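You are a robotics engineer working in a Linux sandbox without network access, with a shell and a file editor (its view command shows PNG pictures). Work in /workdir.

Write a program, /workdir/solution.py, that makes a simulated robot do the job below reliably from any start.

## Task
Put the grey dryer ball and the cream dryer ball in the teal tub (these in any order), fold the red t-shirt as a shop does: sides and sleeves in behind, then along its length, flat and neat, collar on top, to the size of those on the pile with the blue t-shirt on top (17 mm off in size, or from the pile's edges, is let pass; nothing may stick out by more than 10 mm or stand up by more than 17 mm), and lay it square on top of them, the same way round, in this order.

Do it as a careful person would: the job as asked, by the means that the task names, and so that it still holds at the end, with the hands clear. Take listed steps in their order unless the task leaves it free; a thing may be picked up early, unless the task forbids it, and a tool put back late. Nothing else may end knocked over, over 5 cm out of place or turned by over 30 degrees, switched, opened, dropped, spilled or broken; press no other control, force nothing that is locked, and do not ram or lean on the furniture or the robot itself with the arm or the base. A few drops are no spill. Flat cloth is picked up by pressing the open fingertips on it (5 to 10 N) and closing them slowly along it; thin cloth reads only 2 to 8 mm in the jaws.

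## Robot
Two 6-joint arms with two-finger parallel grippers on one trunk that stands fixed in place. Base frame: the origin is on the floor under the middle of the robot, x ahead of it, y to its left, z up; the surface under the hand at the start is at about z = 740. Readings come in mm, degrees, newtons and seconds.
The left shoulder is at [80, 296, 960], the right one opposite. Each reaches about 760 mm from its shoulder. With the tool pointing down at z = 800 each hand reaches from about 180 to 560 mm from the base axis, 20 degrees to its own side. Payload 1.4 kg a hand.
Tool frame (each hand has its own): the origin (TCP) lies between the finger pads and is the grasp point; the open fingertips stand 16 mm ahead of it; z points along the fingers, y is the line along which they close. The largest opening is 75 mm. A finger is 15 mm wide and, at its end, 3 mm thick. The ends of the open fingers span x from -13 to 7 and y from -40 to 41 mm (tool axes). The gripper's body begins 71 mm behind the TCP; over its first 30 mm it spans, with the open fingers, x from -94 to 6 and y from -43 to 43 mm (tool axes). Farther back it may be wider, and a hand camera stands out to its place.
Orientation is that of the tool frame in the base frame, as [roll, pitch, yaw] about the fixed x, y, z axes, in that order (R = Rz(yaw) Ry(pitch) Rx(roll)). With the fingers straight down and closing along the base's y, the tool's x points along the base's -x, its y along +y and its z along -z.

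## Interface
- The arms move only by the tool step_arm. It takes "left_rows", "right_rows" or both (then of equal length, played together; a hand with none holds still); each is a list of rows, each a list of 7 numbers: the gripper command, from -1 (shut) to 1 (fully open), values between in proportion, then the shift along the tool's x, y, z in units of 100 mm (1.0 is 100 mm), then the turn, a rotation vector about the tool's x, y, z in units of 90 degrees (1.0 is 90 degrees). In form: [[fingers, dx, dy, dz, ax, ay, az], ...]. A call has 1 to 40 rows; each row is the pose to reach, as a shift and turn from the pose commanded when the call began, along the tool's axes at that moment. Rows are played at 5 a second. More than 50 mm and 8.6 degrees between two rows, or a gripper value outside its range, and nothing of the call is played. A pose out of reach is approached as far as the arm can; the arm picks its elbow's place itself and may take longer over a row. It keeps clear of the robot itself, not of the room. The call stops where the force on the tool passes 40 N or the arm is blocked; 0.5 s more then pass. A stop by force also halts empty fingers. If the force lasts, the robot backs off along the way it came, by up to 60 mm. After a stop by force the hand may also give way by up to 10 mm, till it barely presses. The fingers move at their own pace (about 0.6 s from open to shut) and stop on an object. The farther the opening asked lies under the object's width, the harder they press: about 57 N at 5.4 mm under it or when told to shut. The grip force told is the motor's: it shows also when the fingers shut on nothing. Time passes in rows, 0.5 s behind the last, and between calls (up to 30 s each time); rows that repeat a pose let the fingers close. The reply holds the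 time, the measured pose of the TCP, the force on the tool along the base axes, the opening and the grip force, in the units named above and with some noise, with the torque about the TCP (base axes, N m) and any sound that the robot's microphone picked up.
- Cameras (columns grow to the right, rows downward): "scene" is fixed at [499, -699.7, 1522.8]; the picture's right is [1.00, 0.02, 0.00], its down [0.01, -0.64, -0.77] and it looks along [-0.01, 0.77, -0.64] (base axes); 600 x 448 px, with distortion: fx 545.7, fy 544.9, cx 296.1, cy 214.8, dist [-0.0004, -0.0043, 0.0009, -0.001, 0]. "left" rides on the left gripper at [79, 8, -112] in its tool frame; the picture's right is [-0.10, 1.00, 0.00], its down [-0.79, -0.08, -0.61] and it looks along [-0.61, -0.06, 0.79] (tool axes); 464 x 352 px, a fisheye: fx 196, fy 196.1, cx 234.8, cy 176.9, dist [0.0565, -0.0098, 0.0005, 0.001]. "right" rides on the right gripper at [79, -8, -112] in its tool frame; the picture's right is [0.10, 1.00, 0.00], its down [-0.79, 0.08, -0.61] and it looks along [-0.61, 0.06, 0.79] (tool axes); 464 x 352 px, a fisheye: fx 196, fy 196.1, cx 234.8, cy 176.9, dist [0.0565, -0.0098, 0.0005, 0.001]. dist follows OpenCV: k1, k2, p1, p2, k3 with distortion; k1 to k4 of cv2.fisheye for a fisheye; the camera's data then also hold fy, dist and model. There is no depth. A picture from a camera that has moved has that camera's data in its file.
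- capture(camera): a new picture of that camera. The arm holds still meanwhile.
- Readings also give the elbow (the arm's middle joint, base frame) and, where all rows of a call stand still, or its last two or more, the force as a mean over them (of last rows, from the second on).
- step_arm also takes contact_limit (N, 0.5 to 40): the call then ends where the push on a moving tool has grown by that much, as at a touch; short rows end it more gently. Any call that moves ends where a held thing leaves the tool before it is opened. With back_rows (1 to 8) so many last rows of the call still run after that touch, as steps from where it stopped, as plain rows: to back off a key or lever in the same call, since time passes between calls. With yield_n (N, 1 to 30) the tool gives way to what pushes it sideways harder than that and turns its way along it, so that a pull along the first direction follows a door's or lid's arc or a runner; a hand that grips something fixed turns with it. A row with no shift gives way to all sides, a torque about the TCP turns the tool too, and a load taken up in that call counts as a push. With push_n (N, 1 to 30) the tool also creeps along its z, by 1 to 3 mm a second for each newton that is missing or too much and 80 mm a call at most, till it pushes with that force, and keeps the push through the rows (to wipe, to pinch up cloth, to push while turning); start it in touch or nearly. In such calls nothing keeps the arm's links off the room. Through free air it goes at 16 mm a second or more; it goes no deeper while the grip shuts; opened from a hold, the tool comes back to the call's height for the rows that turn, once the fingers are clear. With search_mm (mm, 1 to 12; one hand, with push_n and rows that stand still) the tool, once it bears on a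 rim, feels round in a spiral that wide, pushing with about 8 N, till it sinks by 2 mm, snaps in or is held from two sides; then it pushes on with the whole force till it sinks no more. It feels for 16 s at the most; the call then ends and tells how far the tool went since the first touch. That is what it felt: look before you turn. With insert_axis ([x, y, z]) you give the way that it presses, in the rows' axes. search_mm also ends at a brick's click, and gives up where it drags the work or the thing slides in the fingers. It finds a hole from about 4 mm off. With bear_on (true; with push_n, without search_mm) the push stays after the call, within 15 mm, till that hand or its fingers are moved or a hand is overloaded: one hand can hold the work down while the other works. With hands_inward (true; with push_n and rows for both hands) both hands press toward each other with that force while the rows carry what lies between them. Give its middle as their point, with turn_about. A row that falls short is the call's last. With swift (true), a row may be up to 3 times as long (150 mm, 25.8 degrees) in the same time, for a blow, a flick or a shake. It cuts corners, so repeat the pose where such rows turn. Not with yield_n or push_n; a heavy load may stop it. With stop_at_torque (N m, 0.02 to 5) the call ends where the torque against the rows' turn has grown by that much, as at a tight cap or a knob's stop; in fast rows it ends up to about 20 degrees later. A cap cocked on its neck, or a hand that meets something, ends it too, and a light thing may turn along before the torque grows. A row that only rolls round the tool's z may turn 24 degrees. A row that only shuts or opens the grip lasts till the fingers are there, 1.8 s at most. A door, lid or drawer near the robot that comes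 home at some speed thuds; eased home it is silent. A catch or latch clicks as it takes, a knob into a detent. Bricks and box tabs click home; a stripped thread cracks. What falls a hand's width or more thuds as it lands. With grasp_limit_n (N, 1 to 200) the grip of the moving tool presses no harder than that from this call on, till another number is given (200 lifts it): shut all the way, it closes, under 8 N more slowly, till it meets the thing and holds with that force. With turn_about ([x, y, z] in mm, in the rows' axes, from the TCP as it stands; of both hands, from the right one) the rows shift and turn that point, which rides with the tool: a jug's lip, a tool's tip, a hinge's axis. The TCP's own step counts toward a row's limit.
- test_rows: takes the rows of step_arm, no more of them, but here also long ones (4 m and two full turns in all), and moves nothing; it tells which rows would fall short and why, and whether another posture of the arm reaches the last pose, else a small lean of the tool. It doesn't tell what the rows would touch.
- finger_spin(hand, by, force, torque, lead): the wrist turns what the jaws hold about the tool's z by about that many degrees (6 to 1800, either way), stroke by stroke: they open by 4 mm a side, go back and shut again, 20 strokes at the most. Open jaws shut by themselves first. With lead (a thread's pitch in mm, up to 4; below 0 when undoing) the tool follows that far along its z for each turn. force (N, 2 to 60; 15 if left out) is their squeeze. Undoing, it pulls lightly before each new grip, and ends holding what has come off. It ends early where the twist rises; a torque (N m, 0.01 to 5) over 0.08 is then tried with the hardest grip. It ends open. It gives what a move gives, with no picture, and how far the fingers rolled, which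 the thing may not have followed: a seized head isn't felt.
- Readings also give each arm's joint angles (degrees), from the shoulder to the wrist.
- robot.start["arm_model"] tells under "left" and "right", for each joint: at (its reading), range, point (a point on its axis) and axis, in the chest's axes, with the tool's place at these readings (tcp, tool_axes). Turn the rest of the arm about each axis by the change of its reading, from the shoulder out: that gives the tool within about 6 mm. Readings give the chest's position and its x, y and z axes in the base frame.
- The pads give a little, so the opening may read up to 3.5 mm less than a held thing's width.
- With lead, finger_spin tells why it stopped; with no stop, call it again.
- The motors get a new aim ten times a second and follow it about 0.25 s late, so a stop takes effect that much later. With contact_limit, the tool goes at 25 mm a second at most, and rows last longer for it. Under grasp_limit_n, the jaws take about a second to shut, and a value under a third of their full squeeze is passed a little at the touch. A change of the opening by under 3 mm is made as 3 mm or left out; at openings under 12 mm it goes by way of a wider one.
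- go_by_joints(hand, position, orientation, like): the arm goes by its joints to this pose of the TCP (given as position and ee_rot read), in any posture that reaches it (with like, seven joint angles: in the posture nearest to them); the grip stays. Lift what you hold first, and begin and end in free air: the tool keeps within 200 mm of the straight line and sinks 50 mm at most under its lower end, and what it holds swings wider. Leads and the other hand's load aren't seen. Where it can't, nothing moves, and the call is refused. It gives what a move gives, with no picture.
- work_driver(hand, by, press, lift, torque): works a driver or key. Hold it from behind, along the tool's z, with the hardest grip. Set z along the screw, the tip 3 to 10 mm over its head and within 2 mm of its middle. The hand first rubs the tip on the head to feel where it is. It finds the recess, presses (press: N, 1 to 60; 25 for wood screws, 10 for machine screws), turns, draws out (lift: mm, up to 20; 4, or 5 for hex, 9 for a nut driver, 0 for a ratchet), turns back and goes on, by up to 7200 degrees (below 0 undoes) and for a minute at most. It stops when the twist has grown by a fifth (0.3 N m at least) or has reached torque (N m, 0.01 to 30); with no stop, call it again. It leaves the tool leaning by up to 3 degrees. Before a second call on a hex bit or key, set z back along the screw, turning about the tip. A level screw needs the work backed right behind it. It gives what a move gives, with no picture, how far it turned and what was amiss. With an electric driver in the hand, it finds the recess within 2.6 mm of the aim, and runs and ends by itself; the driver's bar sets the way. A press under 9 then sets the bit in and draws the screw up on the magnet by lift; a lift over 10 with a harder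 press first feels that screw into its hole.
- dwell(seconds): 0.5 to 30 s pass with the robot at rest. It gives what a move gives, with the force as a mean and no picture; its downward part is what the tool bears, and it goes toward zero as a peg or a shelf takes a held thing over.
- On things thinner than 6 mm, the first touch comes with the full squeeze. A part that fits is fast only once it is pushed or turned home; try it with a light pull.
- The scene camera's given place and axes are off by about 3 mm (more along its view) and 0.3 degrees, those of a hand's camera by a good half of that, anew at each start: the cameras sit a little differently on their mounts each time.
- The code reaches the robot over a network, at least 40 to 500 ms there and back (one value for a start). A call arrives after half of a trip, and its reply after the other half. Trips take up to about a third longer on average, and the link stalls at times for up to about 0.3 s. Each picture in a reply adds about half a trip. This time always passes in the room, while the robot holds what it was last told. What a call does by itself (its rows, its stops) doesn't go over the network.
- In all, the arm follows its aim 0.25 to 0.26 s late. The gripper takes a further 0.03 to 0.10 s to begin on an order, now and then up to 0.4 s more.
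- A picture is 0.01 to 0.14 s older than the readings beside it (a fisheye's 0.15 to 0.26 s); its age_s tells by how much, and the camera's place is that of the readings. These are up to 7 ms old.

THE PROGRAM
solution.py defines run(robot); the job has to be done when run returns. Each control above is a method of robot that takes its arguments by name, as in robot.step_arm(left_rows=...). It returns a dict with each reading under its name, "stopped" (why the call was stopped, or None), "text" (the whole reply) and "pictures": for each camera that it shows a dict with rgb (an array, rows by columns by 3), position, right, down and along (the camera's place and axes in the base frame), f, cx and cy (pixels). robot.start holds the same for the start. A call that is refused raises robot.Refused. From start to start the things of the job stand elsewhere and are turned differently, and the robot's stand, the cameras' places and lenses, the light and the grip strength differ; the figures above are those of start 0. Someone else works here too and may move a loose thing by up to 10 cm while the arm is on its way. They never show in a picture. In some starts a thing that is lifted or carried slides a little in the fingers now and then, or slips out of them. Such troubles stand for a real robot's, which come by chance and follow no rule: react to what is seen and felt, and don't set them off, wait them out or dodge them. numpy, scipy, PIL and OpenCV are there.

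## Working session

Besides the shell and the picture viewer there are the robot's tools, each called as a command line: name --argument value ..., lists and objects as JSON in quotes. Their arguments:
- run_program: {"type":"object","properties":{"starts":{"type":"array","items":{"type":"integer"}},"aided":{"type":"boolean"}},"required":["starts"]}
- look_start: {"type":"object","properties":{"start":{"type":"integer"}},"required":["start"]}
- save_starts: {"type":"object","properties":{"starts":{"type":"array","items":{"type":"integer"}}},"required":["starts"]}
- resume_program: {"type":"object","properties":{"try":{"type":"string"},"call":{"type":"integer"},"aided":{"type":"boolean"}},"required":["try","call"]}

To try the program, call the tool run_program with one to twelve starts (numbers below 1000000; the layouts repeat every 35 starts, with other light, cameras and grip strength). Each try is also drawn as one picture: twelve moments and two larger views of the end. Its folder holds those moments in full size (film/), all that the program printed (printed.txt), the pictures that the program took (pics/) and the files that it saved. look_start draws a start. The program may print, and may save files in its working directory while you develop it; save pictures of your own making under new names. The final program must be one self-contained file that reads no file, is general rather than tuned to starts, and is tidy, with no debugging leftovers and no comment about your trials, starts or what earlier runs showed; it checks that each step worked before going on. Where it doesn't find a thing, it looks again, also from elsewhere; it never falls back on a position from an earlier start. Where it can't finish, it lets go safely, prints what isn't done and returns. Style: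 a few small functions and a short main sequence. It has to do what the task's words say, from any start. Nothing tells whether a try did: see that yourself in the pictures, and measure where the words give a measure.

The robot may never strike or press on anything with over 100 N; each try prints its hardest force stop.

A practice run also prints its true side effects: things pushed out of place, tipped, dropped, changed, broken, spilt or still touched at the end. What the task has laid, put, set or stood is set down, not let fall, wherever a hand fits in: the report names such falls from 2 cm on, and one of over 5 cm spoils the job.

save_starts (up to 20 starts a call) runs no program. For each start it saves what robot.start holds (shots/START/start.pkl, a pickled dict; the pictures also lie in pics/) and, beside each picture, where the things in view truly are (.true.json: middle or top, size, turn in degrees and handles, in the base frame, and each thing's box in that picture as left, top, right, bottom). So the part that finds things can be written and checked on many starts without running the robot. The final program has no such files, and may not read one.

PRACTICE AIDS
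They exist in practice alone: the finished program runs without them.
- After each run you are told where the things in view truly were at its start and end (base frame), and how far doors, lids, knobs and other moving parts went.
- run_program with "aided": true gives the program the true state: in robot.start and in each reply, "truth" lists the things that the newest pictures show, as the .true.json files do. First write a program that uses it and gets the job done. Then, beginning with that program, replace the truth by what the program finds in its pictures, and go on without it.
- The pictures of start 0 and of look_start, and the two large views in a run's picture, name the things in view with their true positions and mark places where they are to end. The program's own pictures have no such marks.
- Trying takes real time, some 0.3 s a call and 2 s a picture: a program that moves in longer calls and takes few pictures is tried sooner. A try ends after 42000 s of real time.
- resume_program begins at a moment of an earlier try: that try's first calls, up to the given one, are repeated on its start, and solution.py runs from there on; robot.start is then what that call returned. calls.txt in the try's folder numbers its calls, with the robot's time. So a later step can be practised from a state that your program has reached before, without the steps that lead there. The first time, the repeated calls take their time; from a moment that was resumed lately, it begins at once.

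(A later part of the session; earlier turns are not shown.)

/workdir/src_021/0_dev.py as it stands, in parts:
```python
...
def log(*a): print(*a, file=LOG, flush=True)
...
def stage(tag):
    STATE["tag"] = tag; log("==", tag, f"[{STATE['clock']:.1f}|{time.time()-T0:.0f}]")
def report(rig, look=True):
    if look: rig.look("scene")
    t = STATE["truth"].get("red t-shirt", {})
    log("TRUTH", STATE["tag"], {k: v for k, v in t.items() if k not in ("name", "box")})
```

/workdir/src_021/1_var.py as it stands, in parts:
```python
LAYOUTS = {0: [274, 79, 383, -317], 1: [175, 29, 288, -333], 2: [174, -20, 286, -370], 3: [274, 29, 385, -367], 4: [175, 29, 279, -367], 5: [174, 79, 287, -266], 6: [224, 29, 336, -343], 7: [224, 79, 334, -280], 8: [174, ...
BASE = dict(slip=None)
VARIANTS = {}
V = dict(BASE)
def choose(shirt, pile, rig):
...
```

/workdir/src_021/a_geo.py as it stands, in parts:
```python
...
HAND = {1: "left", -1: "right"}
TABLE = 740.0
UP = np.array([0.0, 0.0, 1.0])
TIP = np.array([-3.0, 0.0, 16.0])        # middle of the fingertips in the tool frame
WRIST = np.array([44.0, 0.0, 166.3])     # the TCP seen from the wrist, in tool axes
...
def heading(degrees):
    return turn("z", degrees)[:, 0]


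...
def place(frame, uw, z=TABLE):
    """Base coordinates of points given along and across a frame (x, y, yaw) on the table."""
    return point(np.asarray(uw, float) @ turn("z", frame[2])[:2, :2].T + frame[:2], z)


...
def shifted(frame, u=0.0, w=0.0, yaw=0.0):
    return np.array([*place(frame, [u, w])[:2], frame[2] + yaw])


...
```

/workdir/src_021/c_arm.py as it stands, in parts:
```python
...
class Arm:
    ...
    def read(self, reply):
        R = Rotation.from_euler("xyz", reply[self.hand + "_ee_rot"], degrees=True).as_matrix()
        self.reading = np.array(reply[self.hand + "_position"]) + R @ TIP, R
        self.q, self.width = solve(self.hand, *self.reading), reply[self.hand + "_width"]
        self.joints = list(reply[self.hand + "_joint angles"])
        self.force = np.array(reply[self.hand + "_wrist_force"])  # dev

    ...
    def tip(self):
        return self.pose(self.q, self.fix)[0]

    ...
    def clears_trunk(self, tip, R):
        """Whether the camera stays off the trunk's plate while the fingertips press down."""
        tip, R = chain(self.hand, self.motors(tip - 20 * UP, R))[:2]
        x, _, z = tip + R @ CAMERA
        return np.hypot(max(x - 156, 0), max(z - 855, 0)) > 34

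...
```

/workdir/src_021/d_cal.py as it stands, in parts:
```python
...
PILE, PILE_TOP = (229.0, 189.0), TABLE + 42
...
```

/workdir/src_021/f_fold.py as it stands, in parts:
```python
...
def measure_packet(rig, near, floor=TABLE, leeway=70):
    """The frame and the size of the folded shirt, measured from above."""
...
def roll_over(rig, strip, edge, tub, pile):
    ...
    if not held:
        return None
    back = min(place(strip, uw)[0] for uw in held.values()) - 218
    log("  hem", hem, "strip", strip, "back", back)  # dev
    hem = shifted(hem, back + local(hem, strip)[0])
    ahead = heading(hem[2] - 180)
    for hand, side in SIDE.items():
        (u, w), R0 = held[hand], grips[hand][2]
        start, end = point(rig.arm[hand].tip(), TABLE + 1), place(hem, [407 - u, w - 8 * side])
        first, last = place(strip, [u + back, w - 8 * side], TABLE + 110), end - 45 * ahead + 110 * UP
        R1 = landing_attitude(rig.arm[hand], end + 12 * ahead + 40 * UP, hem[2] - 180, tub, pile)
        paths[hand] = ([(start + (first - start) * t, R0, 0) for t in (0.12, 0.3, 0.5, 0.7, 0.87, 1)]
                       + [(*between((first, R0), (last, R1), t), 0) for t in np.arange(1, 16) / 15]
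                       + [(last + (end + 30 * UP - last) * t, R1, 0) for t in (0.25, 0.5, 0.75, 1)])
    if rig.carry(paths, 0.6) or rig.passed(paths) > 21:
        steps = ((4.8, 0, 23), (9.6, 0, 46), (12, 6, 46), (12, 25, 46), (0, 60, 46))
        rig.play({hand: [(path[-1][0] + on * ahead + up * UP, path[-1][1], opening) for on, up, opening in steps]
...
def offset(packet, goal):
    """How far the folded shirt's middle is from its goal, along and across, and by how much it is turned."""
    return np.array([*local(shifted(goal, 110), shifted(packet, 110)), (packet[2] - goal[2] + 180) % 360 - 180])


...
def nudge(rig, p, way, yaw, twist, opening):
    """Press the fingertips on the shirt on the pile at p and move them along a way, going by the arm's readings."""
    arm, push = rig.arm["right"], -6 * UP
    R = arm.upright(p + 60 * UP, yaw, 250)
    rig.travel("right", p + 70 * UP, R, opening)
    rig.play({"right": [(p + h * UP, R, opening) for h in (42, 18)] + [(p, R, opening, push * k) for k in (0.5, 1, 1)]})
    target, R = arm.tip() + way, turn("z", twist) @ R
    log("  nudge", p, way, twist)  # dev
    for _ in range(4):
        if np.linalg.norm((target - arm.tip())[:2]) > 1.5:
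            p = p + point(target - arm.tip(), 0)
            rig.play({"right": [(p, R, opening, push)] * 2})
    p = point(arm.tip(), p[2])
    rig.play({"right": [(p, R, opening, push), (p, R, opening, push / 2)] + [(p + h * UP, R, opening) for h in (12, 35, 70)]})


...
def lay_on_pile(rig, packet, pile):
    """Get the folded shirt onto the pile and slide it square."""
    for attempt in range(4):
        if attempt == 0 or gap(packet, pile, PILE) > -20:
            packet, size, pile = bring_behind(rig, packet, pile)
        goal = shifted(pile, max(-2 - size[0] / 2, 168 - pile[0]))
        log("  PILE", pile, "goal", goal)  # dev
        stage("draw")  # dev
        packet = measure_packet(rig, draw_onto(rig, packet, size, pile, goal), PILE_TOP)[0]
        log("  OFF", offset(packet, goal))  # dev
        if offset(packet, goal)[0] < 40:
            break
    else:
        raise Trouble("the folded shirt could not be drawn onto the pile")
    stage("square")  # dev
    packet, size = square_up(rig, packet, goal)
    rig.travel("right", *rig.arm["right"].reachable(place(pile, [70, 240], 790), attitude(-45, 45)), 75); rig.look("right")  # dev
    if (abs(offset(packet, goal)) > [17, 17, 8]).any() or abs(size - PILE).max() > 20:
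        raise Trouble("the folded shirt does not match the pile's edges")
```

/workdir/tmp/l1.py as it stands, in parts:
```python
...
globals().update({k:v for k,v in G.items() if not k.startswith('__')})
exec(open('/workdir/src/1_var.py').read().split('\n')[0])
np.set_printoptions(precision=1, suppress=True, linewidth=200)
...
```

```bash
cd /workdir; python - <<'EOF'
p='src/f_fold.py'
s=open(p).read()
def rep(a,b,n=1):
    global s
    assert s.count(a)==n,(a,s.count(a))
    s=s.replace(a,b)
rep('[407 - u, w - 8 * side]','[413 - u, w - 8 * side]')
rep('''        goal = shifted(pile, max(-2 - size[0] / 2, 168 - pile[0]))
''','''        goal = shifted(pile, max(-3 - size[0] / 2, TRUNK + 15 - pile[0] + abs(heading(pile[2])[1]) * size[1] / 2))
''')
rep('''    arm, push = rig.arm["right"], -6 * UP
''','''    arm, push = rig.arm["right"], -6 * UP
    push = -V["press"] * UP  # dev
''')
rep('''    for _ in range(4):
        if np.linalg.norm((target - arm.tip())[:2]) > 1.5:''','''    for _ in range(V["tries"]):
        if np.linalg.norm((target - arm.tip())[:2]) > 1.5:''')
rep('''    if (abs(offset(packet, goal)) > [17, 17, 8]).any()''','''    experiment(rig, packet, goal)  # dev
    if (abs(offset(packet, goal)) > [17, 17, 8]).any()''')
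open(p,'w').write(s)
p='src/a_geo.py'
s=open(p).read()
rep('''TABLE = 740.0
''','''TABLE = 740.0
TRUNK = 156.0                            # x of the front of the trunk's plate, which stands out over the table
''')
open(p,'w').write(s)
p='src/c_arm.py'
s=open(p).read()
rep('max(x - 156, 0)','max(x - TRUNK, 0)')
open(p,'w').write(s)
p='src/1_var.py'
s=open(p).read()
rep('BASE = dict(slip=None)\nVARIANTS = {}\n','''BASE = dict(slip=None, press=6, tries=4, trial=None)
VARIANTS = {1: dict(), 4: dict(), 5: dict(), 8: dict(), 11: dict(), 20: dict(),
            2: dict(trial=(6, 6, 125, 0)), 16: dict(trial=(3, 6, 125, 0)), 19: dict(trial=(3, 6, 50, 55)), 23: dict(trial=(6, 6, 50, 55)), 24: dict(trial=(1.5, 6, 125, 0)), 29: dict(trial=(3, 6, 150, 0))}
def experiment(rig, packet, goal):
    report(rig, False)
    if not V["trial"]: return
    stage("trial"); V["press"], V["tries"], u, w = V["trial"]
    for way in ([12, 0, 0], [0, 12, 0]):
        nudge(rig, place(packet, [u, w], PILE_TOP + 8), np.array(way, float), packet[2] - 90, 0, 75 if w == 0 else 20)
        packet, size = measure_packet(rig, goal, PILE_TOP); log("  OFF", offset(packet, goal))
''')
open(p,'w').write(s)
EOF
./build.sh; SOFT=1 SEED=3 python dev/fake2.py 4 5 19 29 2>&1 | tail -50
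```

```text
4 time 394
    {('balls', 'l', 'tip teal'): -20, ('side 1', 'fore', 'fore'): 125, ('side 1', 'hand', 'cam'): 119, ('side 1', 'finger', 'cam'): 129, ('side 2', 'fore', 'fore'): 127, ('length', 'bodies'): 47, ('draw', 'r', 'tip fold'): 23, ('square', 'r', 'tip fold'): -1}
    length  slant left 40 36.0
    length  slant right 40 36.0
5 time 386
    {('balls', 'l', 'tip teal'): -26, ('side 1', 'fore', 'fore'): 119, ('side 1', 'hand', 'cam'): 119, ('side 1', 'finger', 'cam'): 131, ('side 2', 'finger', 'cam'): 127, ('side 2', 'fore', 'fore'): 120, ('turn', 'r', 'camfloor'): -4, ('length', 'bodies'): 43, ('draw', 'r', 'tip fold'): -61, ('draw', 'r', 'plate'): 7, ('square', 'r', 'tip fold'): -11}
    length  slant left 40 36.0
    length  slant right 40 36.0
19 time 408
    {('balls', 'l', 'tip teal'): -23, ('side 1', 'fore', 'fore'): 120, ('side 1', 'hand', 'cam'): 120, ('side 2', 'fore', 'fore'): 124, ('side 2', 'cam', 'hand'): 130, ('length', 'r', 'plate'): 1, ('length', 'finger', 'finger'): 122, ('length', 'bodies'): 51, ('draw', 'r', 'tip fold'): -44, ('square', 'r', 'tip fold'): 2, ('trial', 'r', 'tip fold'): 7}
    length  slant left 40 36.0
    length  slant right 40 36.0
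29 time 411
    {('balls', 'l', 'tip teal'): -14, ('side 1', 'fore', 'fore'): 119, ('side 1', 'cam', 'hand'): 114, ('side 1', 'cam', 'finger'): 125, ('side 2', 'fore', 'fore'): 121, ('side 2', 'hand', 'cam'): 116, ('length', 'l', 'plate'): 7, ('length', 'finger', 'finger'): 133, ('length', 'bodies'): 36, ('draw', 'r', 'tip fold'): 17, ('square', 'r', 'tip fold'): -10, ('trial', 'r', 'tip fold'): -1}
    length  slant left 40 36.0
    length  slant right 40 36.0
```

run_program --starts '[386,387,389,390,393,396,401,404,405,408,409,414]' --aided true

```text
start 386: the program ran to its end; ended at 419 s after 194 calls; force stops 0; side effects: none; picture: runs/022_start386/film.png
truly, at the start (base frame, mm): grey dryer ball middle [312.0, 242.0, 764.0], turned -113.0 degrees; teal tub top [420.0, 380.0, 744.0], turned -90.0 degrees; cream dryer ball middle [564.0, -354.0, 764.0], turned 56.0 degrees; red t-shirt middle [406.0, 30.0, 742.0], its own corners (two of the hem, then the upper outer ends) [[175.0, -137.0, 742.0], [175.0, 196.0, 742.0], [521.0, 282.0, 743.0], [521.0, -222.0, 743.0]], the middle of its top edge [609.0, 30.0, 742.0], 100% lying open; folded blue t-shirt middle [288.0, -333.0, 771.0], turned -89.0 degrees; folded yellow t-shirt middle [286.0, -330.0, 750.0], turned -91.0 degrees; teal tub middle [420.0, 380.0, 762.0], turned -90.0 degrees
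truly, at the end (base frame, mm): grey dryer ball middle [466.0, 380.0, 768.0], turned -100.0 degrees; cream dryer ball middle [374.0, 381.0, 768.0], turned 141.0 degrees; red t-shirt middle [283.0, -333.0, 792.0], its own corners (two of the hem, then the upper outer ends) [[352.0, -312.0, 790.0], [354.0, -342.0, 790.0], [335.0, -293.0, 790.0], [330.0, -384.0, 795.0]], the middle of its top edge [405.0, -339.0, 782.0], 28% lying open; folded blue t-shirt middle [288.0, -333.0, 771.0], turned -89.0 degrees; folded yellow t-shirt middle [286.0, -330.0, 750.0], turned -91.0 degrees; teal tub middle [420.0, 380.0, 762.0], turned -90.0 degrees

start 387: the program ran to its end; ended at 467 s after 216 calls; force stops 0; side effects: none; picture: runs/022_start387/film.png
truly, at the start (base frame, mm): grey dryer ball middle [357.0, 220.0, 764.0], turned -102.0 degrees; teal tub top [420.0, 330.0, 744.0], turned -90.0 degrees; cream dryer ball middle [499.0, -374.0, 764.0], turned -101.0 degrees; red t-shirt middle [406.0, -20.0, 742.0], its own corners (two of the hem, then the upper outer ends) [[174.0, -187.0, 742.0], [175.0, 146.0, 742.0], [521.0, 232.0, 743.0], [521.0, -273.0, 743.0]], the middle of its top edge [609.0, -20.0, 742.0], 100% lying open; teal tub middle [420.0, 330.0, 762.0], turned -90.0 degrees; folded blue t-shirt middle [286.0, -370.0, 771.0], turned -90.0 degrees; folded yellow t-shirt middle [285.0, -367.0, 750.0], turned -92.0 degrees
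truly, at the end (base frame, mm): cream dryer ball middle [468.0, 331.0, 768.0], turned -10.0 degrees; red t-shirt middle [282.0, -360.0, 793.0], its own corners (two of the hem, then the upper outer ends) [[350.0, -337.0, 792.0], [352.0, -381.0, 790.0], [335.0, -309.0, 806.0], [277.0, -350.0, 786.0]], the middle of its top edge [405.0, -364.0, 781.0], 28% lying open; folded blue t-shirt middle [287.0, -370.0, 771.0], turned -90.0 degrees; folded yellow t-shirt middle [285.0, -367.0, 750.0], turned -92.0 degrees; teal tub middle [420.0, 330.0, 762.0], turned -90.0 degrees

start 389: the program ran to its end; ended at 461 s after 192 calls; force stops 0; side effects: none; picture: runs/022_start389/film.png
truly, at the start (base frame, mm): grey dryer ball middle [224.0, 248.0, 764.0], turned -76.0 degrees; teal tub top [420.0, 380.0, 744.0], turned -90.0 degrees; cream dryer ball middle [461.0, -359.0, 764.0], turned -99.0 degrees; red t-shirt middle [406.0, 30.0, 742.0], its own corners (two of the hem, then the upper outer ends) [[175.0, -137.0, 742.0], [175.0, 196.0, 742.0], [521.0, 282.0, 743.0], [521.0, -222.0, 743.0]], the middle of its top edge [609.0, 30.0, 742.0], 100% lying open; folded blue t-shirt middle [279.0, -367.0, 771.0], turned -88.0 degrees; folded yellow t-shirt middle [278.0, -363.0, 750.0], turned -91.0 degrees; teal tub middle [420.0, 380.0, 762.0], turned -90.0 degrees
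truly, at the end (base frame, mm): grey dryer ball middle [465.0, 378.0, 769.0], turned -61.0 degrees; teal tub top [420.0, 380.0, 744.0], turned -90.0 degrees; cream dryer ball middle [377.0, 382.0, 768.0], turned -12.0 degrees; red t-shirt middle [286.0, -362.0, 793.0], its own corners (two of the hem, then the upper outer ends) [[355.0, -330.0, 791.0], [360.0, -370.0, 790.0], [341.0, -317.0, 792.0], [342.0, -413.0, 799.0]], the middle of its top edge [399.0, -361.0, 770.0], 28% lying open; folded blue t-shirt middle [279.0, -367.0, 771.0], turned -88.0 degrees; folded yellow t-shirt middle [278.0, -363.0, 750.0], turned -91.0 degrees; teal tub middle [420.0, 380.0, 762.0], turned -90.0 degrees

start 390: the program ran to its end; ended at 406 s after 189 calls; force stops 0; side effects: none; picture: runs/022_start390/film.png
truly, at the start (base frame, mm): grey dryer ball middle [385.0, 298.0, 764.0], turned -102.0 degrees; teal tub top [420.0, 430.0, 744.0], turned -90.0 degrees; cream dryer ball middle [494.0, -268.0, 764.0], turned -87.0 degrees; red t-shirt middle [406.0, 80.0, 742.0], its own corners (two of the hem, then the upper outer ends) [[174.0, -87.0, 742.0], [175.0, 246.0, 742.0], [521.0, 332.0, 743.0], [521.0, -173.0, 743.0]], the middle of its top edge [609.0, 80.0, 742.0], 100% lying open; folded blue t-shirt middle [287.0, -266.0, 771.0], turned -87.0 degrees; folded yellow t-shirt middle [287.0, -261.0, 750.0], turned -89.0 degrees; teal tub middle [420.0, 430.0, 762.0], turned -90.0 degrees
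truly, at the end (base frame, mm): grey dryer ball middle [469.0, 432.0, 768.0], turned -102.0 degrees; teal tub top [420.0, 430.0, 744.0], turned -90.0 degrees; cream dryer ball middle [376.0, 433.0, 768.0], turned -12.0 degrees; red t-shirt middle [289.0, -261.0, 792.0], its own corners (two of the hem, then the upper outer ends) [[349.0, -232.0, 791.0], [351.0, -272.0, 788.0], [316.0, -269.0, 789.0], [346.0, -301.0, 796.0]], the middle of its top edge [394.0, -255.0, 757.0], 28% lying open; teal tub middle [420.0, 430.0, 762.0], turned -90.0 degrees; folded blue t-shirt middle [273.0, -266.0, 771.0], turned -86.0 degrees; folded yellow t-shirt middle [287.0, -261.0, 750.0], turned -89.0 degrees
Stopped because the folded shirt does not match the pile's edges. Not done: the shirt square on the pile.

start 393: the program ran to its end; ended at 440 s after 185 calls; force stops 0; side effects: none; picture: runs/022_start393/film.png
truly, at the start (base frame, mm): grey dryer ball middle [370.0, 246.0, 764.0], turned -102.0 degrees; teal tub top [420.0, 380.0, 744.0], turned -90.0 degrees; cream dryer ball middle [502.0, -294.0, 764.0], turned -56.0 degrees; red t-shirt middle [406.0, 30.0, 742.0], its own corners (two of the hem, then the upper outer ends) [[174.0, -137.0, 742.0], [175.0, 196.0, 742.0], [521.0, 282.0, 743.0], [521.0, -223.0, 743.0]], the middle of its top edge [609.0, 30.0, 742.0], 100% lying open; folded blue t-shirt middle [279.0, -341.0, 771.0], turned -89.0 degrees; folded yellow t-shirt middle [277.0, -338.0, 750.0], turned -92.0 degrees; teal tub middle [420.0, 380.0, 762.0], turned -90.0 degrees
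truly, at the end (base frame, mm): grey dryer ball middle [468.0, 381.0, 768.0], turned -94.0 degrees; teal tub top [420.0, 380.0, 744.0], turned -90.0 degrees; cream dryer ball middle [373.0, 380.0, 768.0], turned 22.0 degrees; red t-shirt middle [281.0, -339.0, 793.0], its own corners (two of the hem, then the upper outer ends) [[357.0, -316.0, 791.0], [361.0, -358.0, 790.0], [306.0, -321.0, 788.0], [339.0, -374.0, 797.0]], the middle of its top edge [394.0, -335.0, 781.0], 28% lying open; folded blue t-shirt middle [279.0, -341.0, 771.0], turned -89.0 degrees; folded yellow t-shirt middle [277.0, -338.0, 750.0], turned -92.0 degrees; teal tub middle [420.0, 380.0, 762.0], turned -90.0 degrees

start 396: the program ran to its end; ended at 406 s after 187 calls; force stops 0; side effects: none; picture: runs/022_start396/film.png
truly, at the start (base frame, mm): grey dryer ball middle [289.0, 163.0, 764.0], turned -82.0 degrees; teal tub top [420.0, 280.0, 744.0], turned -90.0 degrees; cream dryer ball middle [520.0, -376.0, 764.0], turned 58.0 degrees; red t-shirt middle [406.0, -70.0, 742.0], its own corners (two of the hem, then the upper outer ends) [[174.0, -237.0, 742.0], [175.0, 96.0, 742.0], [521.0, 182.0, 743.0], [521.0, -323.0, 743.0]], the middle of its top edge [609.0, -70.0, 742.0], 100% lying open; teal tub middle [420.0, 280.0, 762.0], turned -90.0 degrees; folded blue t-shirt middle [280.0, -444.0, 771.0], turned -88.0 degrees; folded yellow t-shirt middle [279.0, -440.0, 750.0], turned -90.0 degrees
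truly, at the end (base frame, mm): grey dryer ball middle [375.0, 281.0, 768.0], turned -51.0 degrees; teal tub top [420.0, 280.0, 744.0], turned -90.0 degrees; cream dryer ball middle [428.0, 265.0, 769.0], turned 121.0 degrees; red t-shirt middle [285.0, -440.0, 793.0], its own corners (two of the hem, then the upper outer ends) [[344.0, -413.0, 791.0], [349.0, -447.0, 789.0], [333.0, -393.0, 797.0], [321.0, -437.0, 787.0]], the middle of its top edge [400.0, -446.0, 768.0], 29% lying open; folded blue t-shirt middle [280.0, -444.0, 771.0], turned -88.0 degrees; folded yellow t-shirt middle [279.0, -440.0, 750.0], turned -90.0 degrees; teal tub middle [420.0, 280.0, 762.0], turned -90.0 degrees

start 401: the program ran to its end; ended at 520 s after 207 calls; force stops 0; side effects: none; picture: runs/022_start401/film.png
truly, at the start (base frame, mm): grey dryer ball middle [307.0, 191.0, 764.0], turned -98.0 degrees; teal tub top [420.0, 330.0, 744.0], turned -90.0 degrees; cream dryer ball middle [479.0, -375.0, 764.0], turned -97.0 degrees; red t-shirt middle [406.0, -20.0, 742.0], its own corners (two of the hem, then the upper outer ends) [[174.0, -187.0, 742.0], [175.0, 146.0, 742.0], [521.0, 232.0, 743.0], [521.0, -273.0, 743.0]], the middle of its top edge [609.0, -20.0, 742.0], 100% lying open; folded blue t-shirt middle [289.0, -389.0, 771.0], turned -88.0 degrees; folded yellow t-shirt middle [287.0, -386.0, 750.0], turned -91.0 degrees; teal tub middle [420.0, 330.0, 762.0], turned -90.0 degrees
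truly, at the end (base frame, mm): grey dryer ball middle [466.0, 332.0, 768.0], turned -77.0 degrees; teal tub top [420.0, 330.0, 744.0], turned -90.0 degrees; cream dryer ball middle [388.0, 330.0, 769.0], turned -3.0 degrees; red t-shirt middle [285.0, -386.0, 793.0], its own corners (two of the hem, then the upper outer ends) [[349.0, -357.0, 791.0], [357.0, -398.0, 790.0], [341.0, -345.0, 804.0], [283.0, -373.0, 788.0]], the middle of its top edge [407.0, -387.0, 782.0], 30% lying open; folded blue t-shirt middle [289.0, -389.0, 771.0], turned -88.0 degrees; folded yellow t-shirt middle [287.0, -386.0, 750.0], turned -91.0 degrees; teal tub middle [420.0, 330.0, 762.0], turned -90.0 degrees

start 404: the program ran to its end; ended at 471 s after 203 calls; force stops 0; side effects: none; picture: runs/022_start404/film.png
truly, at the start (base frame, mm): grey dryer ball middle [341.0, 332.0, 764.0], turned -97.0 degrees; teal tub top [420.0, 430.0, 744.0], turned -90.0 degrees; cream dryer ball middle [581.0, -208.0, 764.0], turned -102.0 degrees; red t-shirt middle [406.0, 80.0, 742.0], its own corners (two of the hem, then the upper outer ends) [[175.0, -87.0, 742.0], [175.0, 246.0, 742.0], [521.0, 332.0, 743.0], [521.0, -172.0, 743.0]], the middle of its top edge [609.0, 80.0, 742.0], 100% lying open; folded blue t-shirt middle [288.0, -283.0, 771.0], turned -89.0 degrees; folded yellow t-shirt middle [286.0, -280.0, 750.0], turned -91.0 degrees; teal tub middle [420.0, 430.0, 762.0], turned -90.0 degrees
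truly, at the end (base frame, mm): grey dryer ball middle [467.0, 430.0, 768.0], turned -130.0 degrees; teal tub top [420.0, 430.0, 744.0], turned -90.0 degrees; cream dryer ball middle [374.0, 429.0, 768.0], turned -34.0 degrees; red t-shirt middle [281.0, -279.0, 793.0], its own corners (two of the hem, then the upper outer ends) [[348.0, -252.0, 790.0], [356.0, -288.0, 791.0], [343.0, -242.0, 791.0], [335.0, -318.0, 796.0]], the middle of its top edge [398.0, -275.0, 783.0], 29% lying open; folded blue t-shirt middle [288.0, -282.0, 771.0], turned -89.0 degrees; teal tub middle [420.0, 430.0, 762.0], turned -90.0 degrees; folded yellow t-shirt middle [286.0, -280.0, 750.0], turned -91.0 degrees

start 405: the program ran to its end; ended at 442 s after 188 calls; force stops 0; side effects: none; picture: runs/022_start405/film.png
truly, at the start (base frame, mm): grey dryer ball middle [279.0, 193.0, 764.0], turned -88.0 degrees; teal tub top [420.0, 330.0, 744.0], turned -90.0 degrees; cream dryer ball middle [476.0, -408.0, 764.0], turned -123.0 degrees; red t-shirt middle [406.0, -20.0, 742.0], its own corners (two of the hem, then the upper outer ends) [[174.0, -187.0, 742.0], [175.0, 146.0, 742.0], [521.0, 232.0, 743.0], [521.0, -273.0, 743.0]], the middle of its top edge [609.0, -20.0, 742.0], 100% lying open; folded blue t-shirt middle [284.0, -393.0, 771.0], turned -90.0 degrees; folded yellow t-shirt middle [282.0, -390.0, 750.0], turned -92.0 degrees; teal tub middle [420.0, 330.0, 762.0], turned -90.0 degrees
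truly, at the end (base frame, mm): grey dryer ball middle [468.0, 331.0, 768.0], turned -59.0 degrees; teal tub top [420.0, 330.0, 744.0], turned -90.0 degrees; cream dryer ball middle [374.0, 331.0, 768.0], turned -30.0 degrees; red t-shirt middle [277.0, -390.0, 793.0], its own corners (two of the hem, then the upper outer ends) [[348.0, -371.0, 790.0], [350.0, -415.0, 790.0], [324.0, -341.0, 795.0], [330.0, -425.0, 791.0]], the middle of its top edge [399.0, -386.0, 782.0], 29% lying open; folded blue t-shirt middle [283.0, -393.0, 771.0], turned -89.0 degrees; folded yellow t-shirt middle [282.0, -390.0, 750.0], turned -92.0 degrees; teal tub middle [420.0, 330.0, 762.0], turned -90.0 degrees

start 408: the program ran to its end; ended at 518 s after 209 calls; force stops 0; side effects: none; picture: runs/022_start408/film.png
truly, at the start (base frame, mm): grey dryer ball middle [311.0, 214.0, 764.0], turned -118.0 degrees; teal tub top [420.0, 330.0, 744.0], turned -90.0 degrees; cream dryer ball middle [502.0, -330.0, 764.0], turned 121.0 degrees; red t-shirt middle [406.0, -20.0, 742.0], its own corners (two of the hem, then the upper outer ends) [[174.0, -187.0, 742.0], [175.0, 146.0, 742.0], [521.0, 232.0, 743.0], [521.0, -273.0, 743.0]], the middle of its top edge [609.0, -20.0, 742.0], 100% lying open; teal tub middle [420.0, 330.0, 762.0], turned -90.0 degrees; folded blue t-shirt middle [283.0, -366.0, 771.0], turned -89.0 degrees; folded yellow t-shirt middle [281.0, -362.0, 750.0], turned -91.0 degrees
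truly, at the end (base frame, mm): grey dryer ball middle [468.0, 329.0, 768.0], turned -75.0 degrees; teal tub top [420.0, 330.0, 744.0], turned -90.0 degrees; cream dryer ball middle [370.0, 328.0, 768.0], turned -157.0 degrees; red t-shirt middle [280.0, -356.0, 793.0], its own corners (two of the hem, then the upper outer ends) [[350.0, -323.0, 790.0], [357.0, -367.0, 791.0], [327.0, -319.0, 796.0], [332.0, -384.0, 790.0]], the middle of its top edge [395.0, -366.0, 783.0], 30% lying open; folded blue t-shirt middle [282.0, -364.0, 771.0], turned -89.0 degrees; folded yellow t-shirt middle [281.0, -362.0, 750.0], turned -91.0 degrees; teal tub middle [420.0, 330.0, 762.0], turned -90.0 degrees

start 409: the program ran to its end; ended at 472 s after 203 calls; force stops 0; side effects: none; picture: runs/022_start409/film.png
truly, at the start (base frame, mm): grey dryer ball middle [341.0, 223.0, 764.0], turned -117.0 degrees; teal tub top [420.0, 330.0, 744.0], turned -90.0 degrees; cream dryer ball middle [491.0, -365.0, 764.0], turned 79.0 degrees; red t-shirt middle [406.0, -20.0, 742.0], its own corners (two of the hem, then the upper outer ends) [[174.0, -187.0, 742.0], [175.0, 146.0, 742.0], [521.0, 232.0, 743.0], [521.0, -273.0, 743.0]], the middle of its top edge [609.0, -20.0, 742.0], 100% lying open; folded blue t-shirt middle [297.0, -371.0, 771.0], turned -91.0 degrees; folded yellow t-shirt middle [295.0, -370.0, 750.0], turned -94.0 degrees; teal tub middle [420.0, 330.0, 762.0], turned -90.0 degrees
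truly, at the end (base frame, mm): grey dryer ball middle [372.0, 330.0, 768.0], turned -51.0 degrees; teal tub top [420.0, 330.0, 744.0], turned -90.0 degrees; cream dryer ball middle [452.0, 331.0, 769.0], turned 166.0 degrees; red t-shirt middle [296.0, -364.0, 793.0], its own corners (two of the hem, then the upper outer ends) [[366.0, -345.0, 791.0], [371.0, -390.0, 790.0], [351.0, -318.0, 806.0], [282.0, -338.0, 790.0]], the middle of its top edge [417.0, -368.0, 776.0], 28% lying open; folded blue t-shirt middle [296.0, -371.0, 771.0], turned -91.0 degrees; folded yellow t-shirt middle [295.0, -370.0, 750.0], turned -94.0 degrees; teal tub middle [420.0, 330.0, 762.0], turned -90.0 degrees

start 414: the program ran to its end; ended at 479 s after 203 calls; force stops 0; side effects: none; picture: runs/022_start414/film.png
truly, at the start (base frame, mm): grey dryer ball middle [380.0, 117.0, 764.0], turned -74.0 degrees; teal tub top [420.0, 230.0, 744.0], turned -90.0 degrees; cream dryer ball middle [545.0, -423.0, 764.0], turned -102.0 degrees; red t-shirt middle [406.0, -120.0, 742.0], its own corners (two of the hem, then the upper outer ends) [[174.0, -287.0, 742.0], [175.0, 46.0, 742.0], [521.0, 132.0, 743.0], [521.0, -373.0, 743.0]], the middle of its top edge [609.0, -120.0, 742.0], 100% lying open; teal tub middle [420.0, 230.0, 762.0], turned -90.0 degrees; folded blue t-shirt middle [287.0, -531.0, 771.0], turned -90.0 degrees; folded yellow t-shirt middle [285.0, -529.0, 750.0], turned -93.0 degrees
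truly, at the end (base frame, mm): grey dryer ball middle [374.0, 230.0, 768.0], turned -14.0 degrees; teal tub top [420.0, 230.0, 744.0], turned -90.0 degrees; cream dryer ball middle [457.0, 228.0, 768.0], turned -9.0 degrees; red t-shirt middle [285.0, -523.0, 793.0], its own corners (two of the hem, then the upper outer ends) [[342.0, -511.0, 790.0], [344.0, -552.0, 790.0], [340.0, -470.0, 798.0], [339.0, -551.0, 791.0]], the middle of its top edge [408.0, -534.0, 779.0], 29% lying open; folded blue t-shirt middle [287.0, -531.0, 771.0], turned -90.0 degrees; folded yellow t-shirt middle [285.0, -529.0, 750.0], turned -93.0 degrees; teal tub middle [420.0, 230.0, 762.0], turned -90.0 degrees
```

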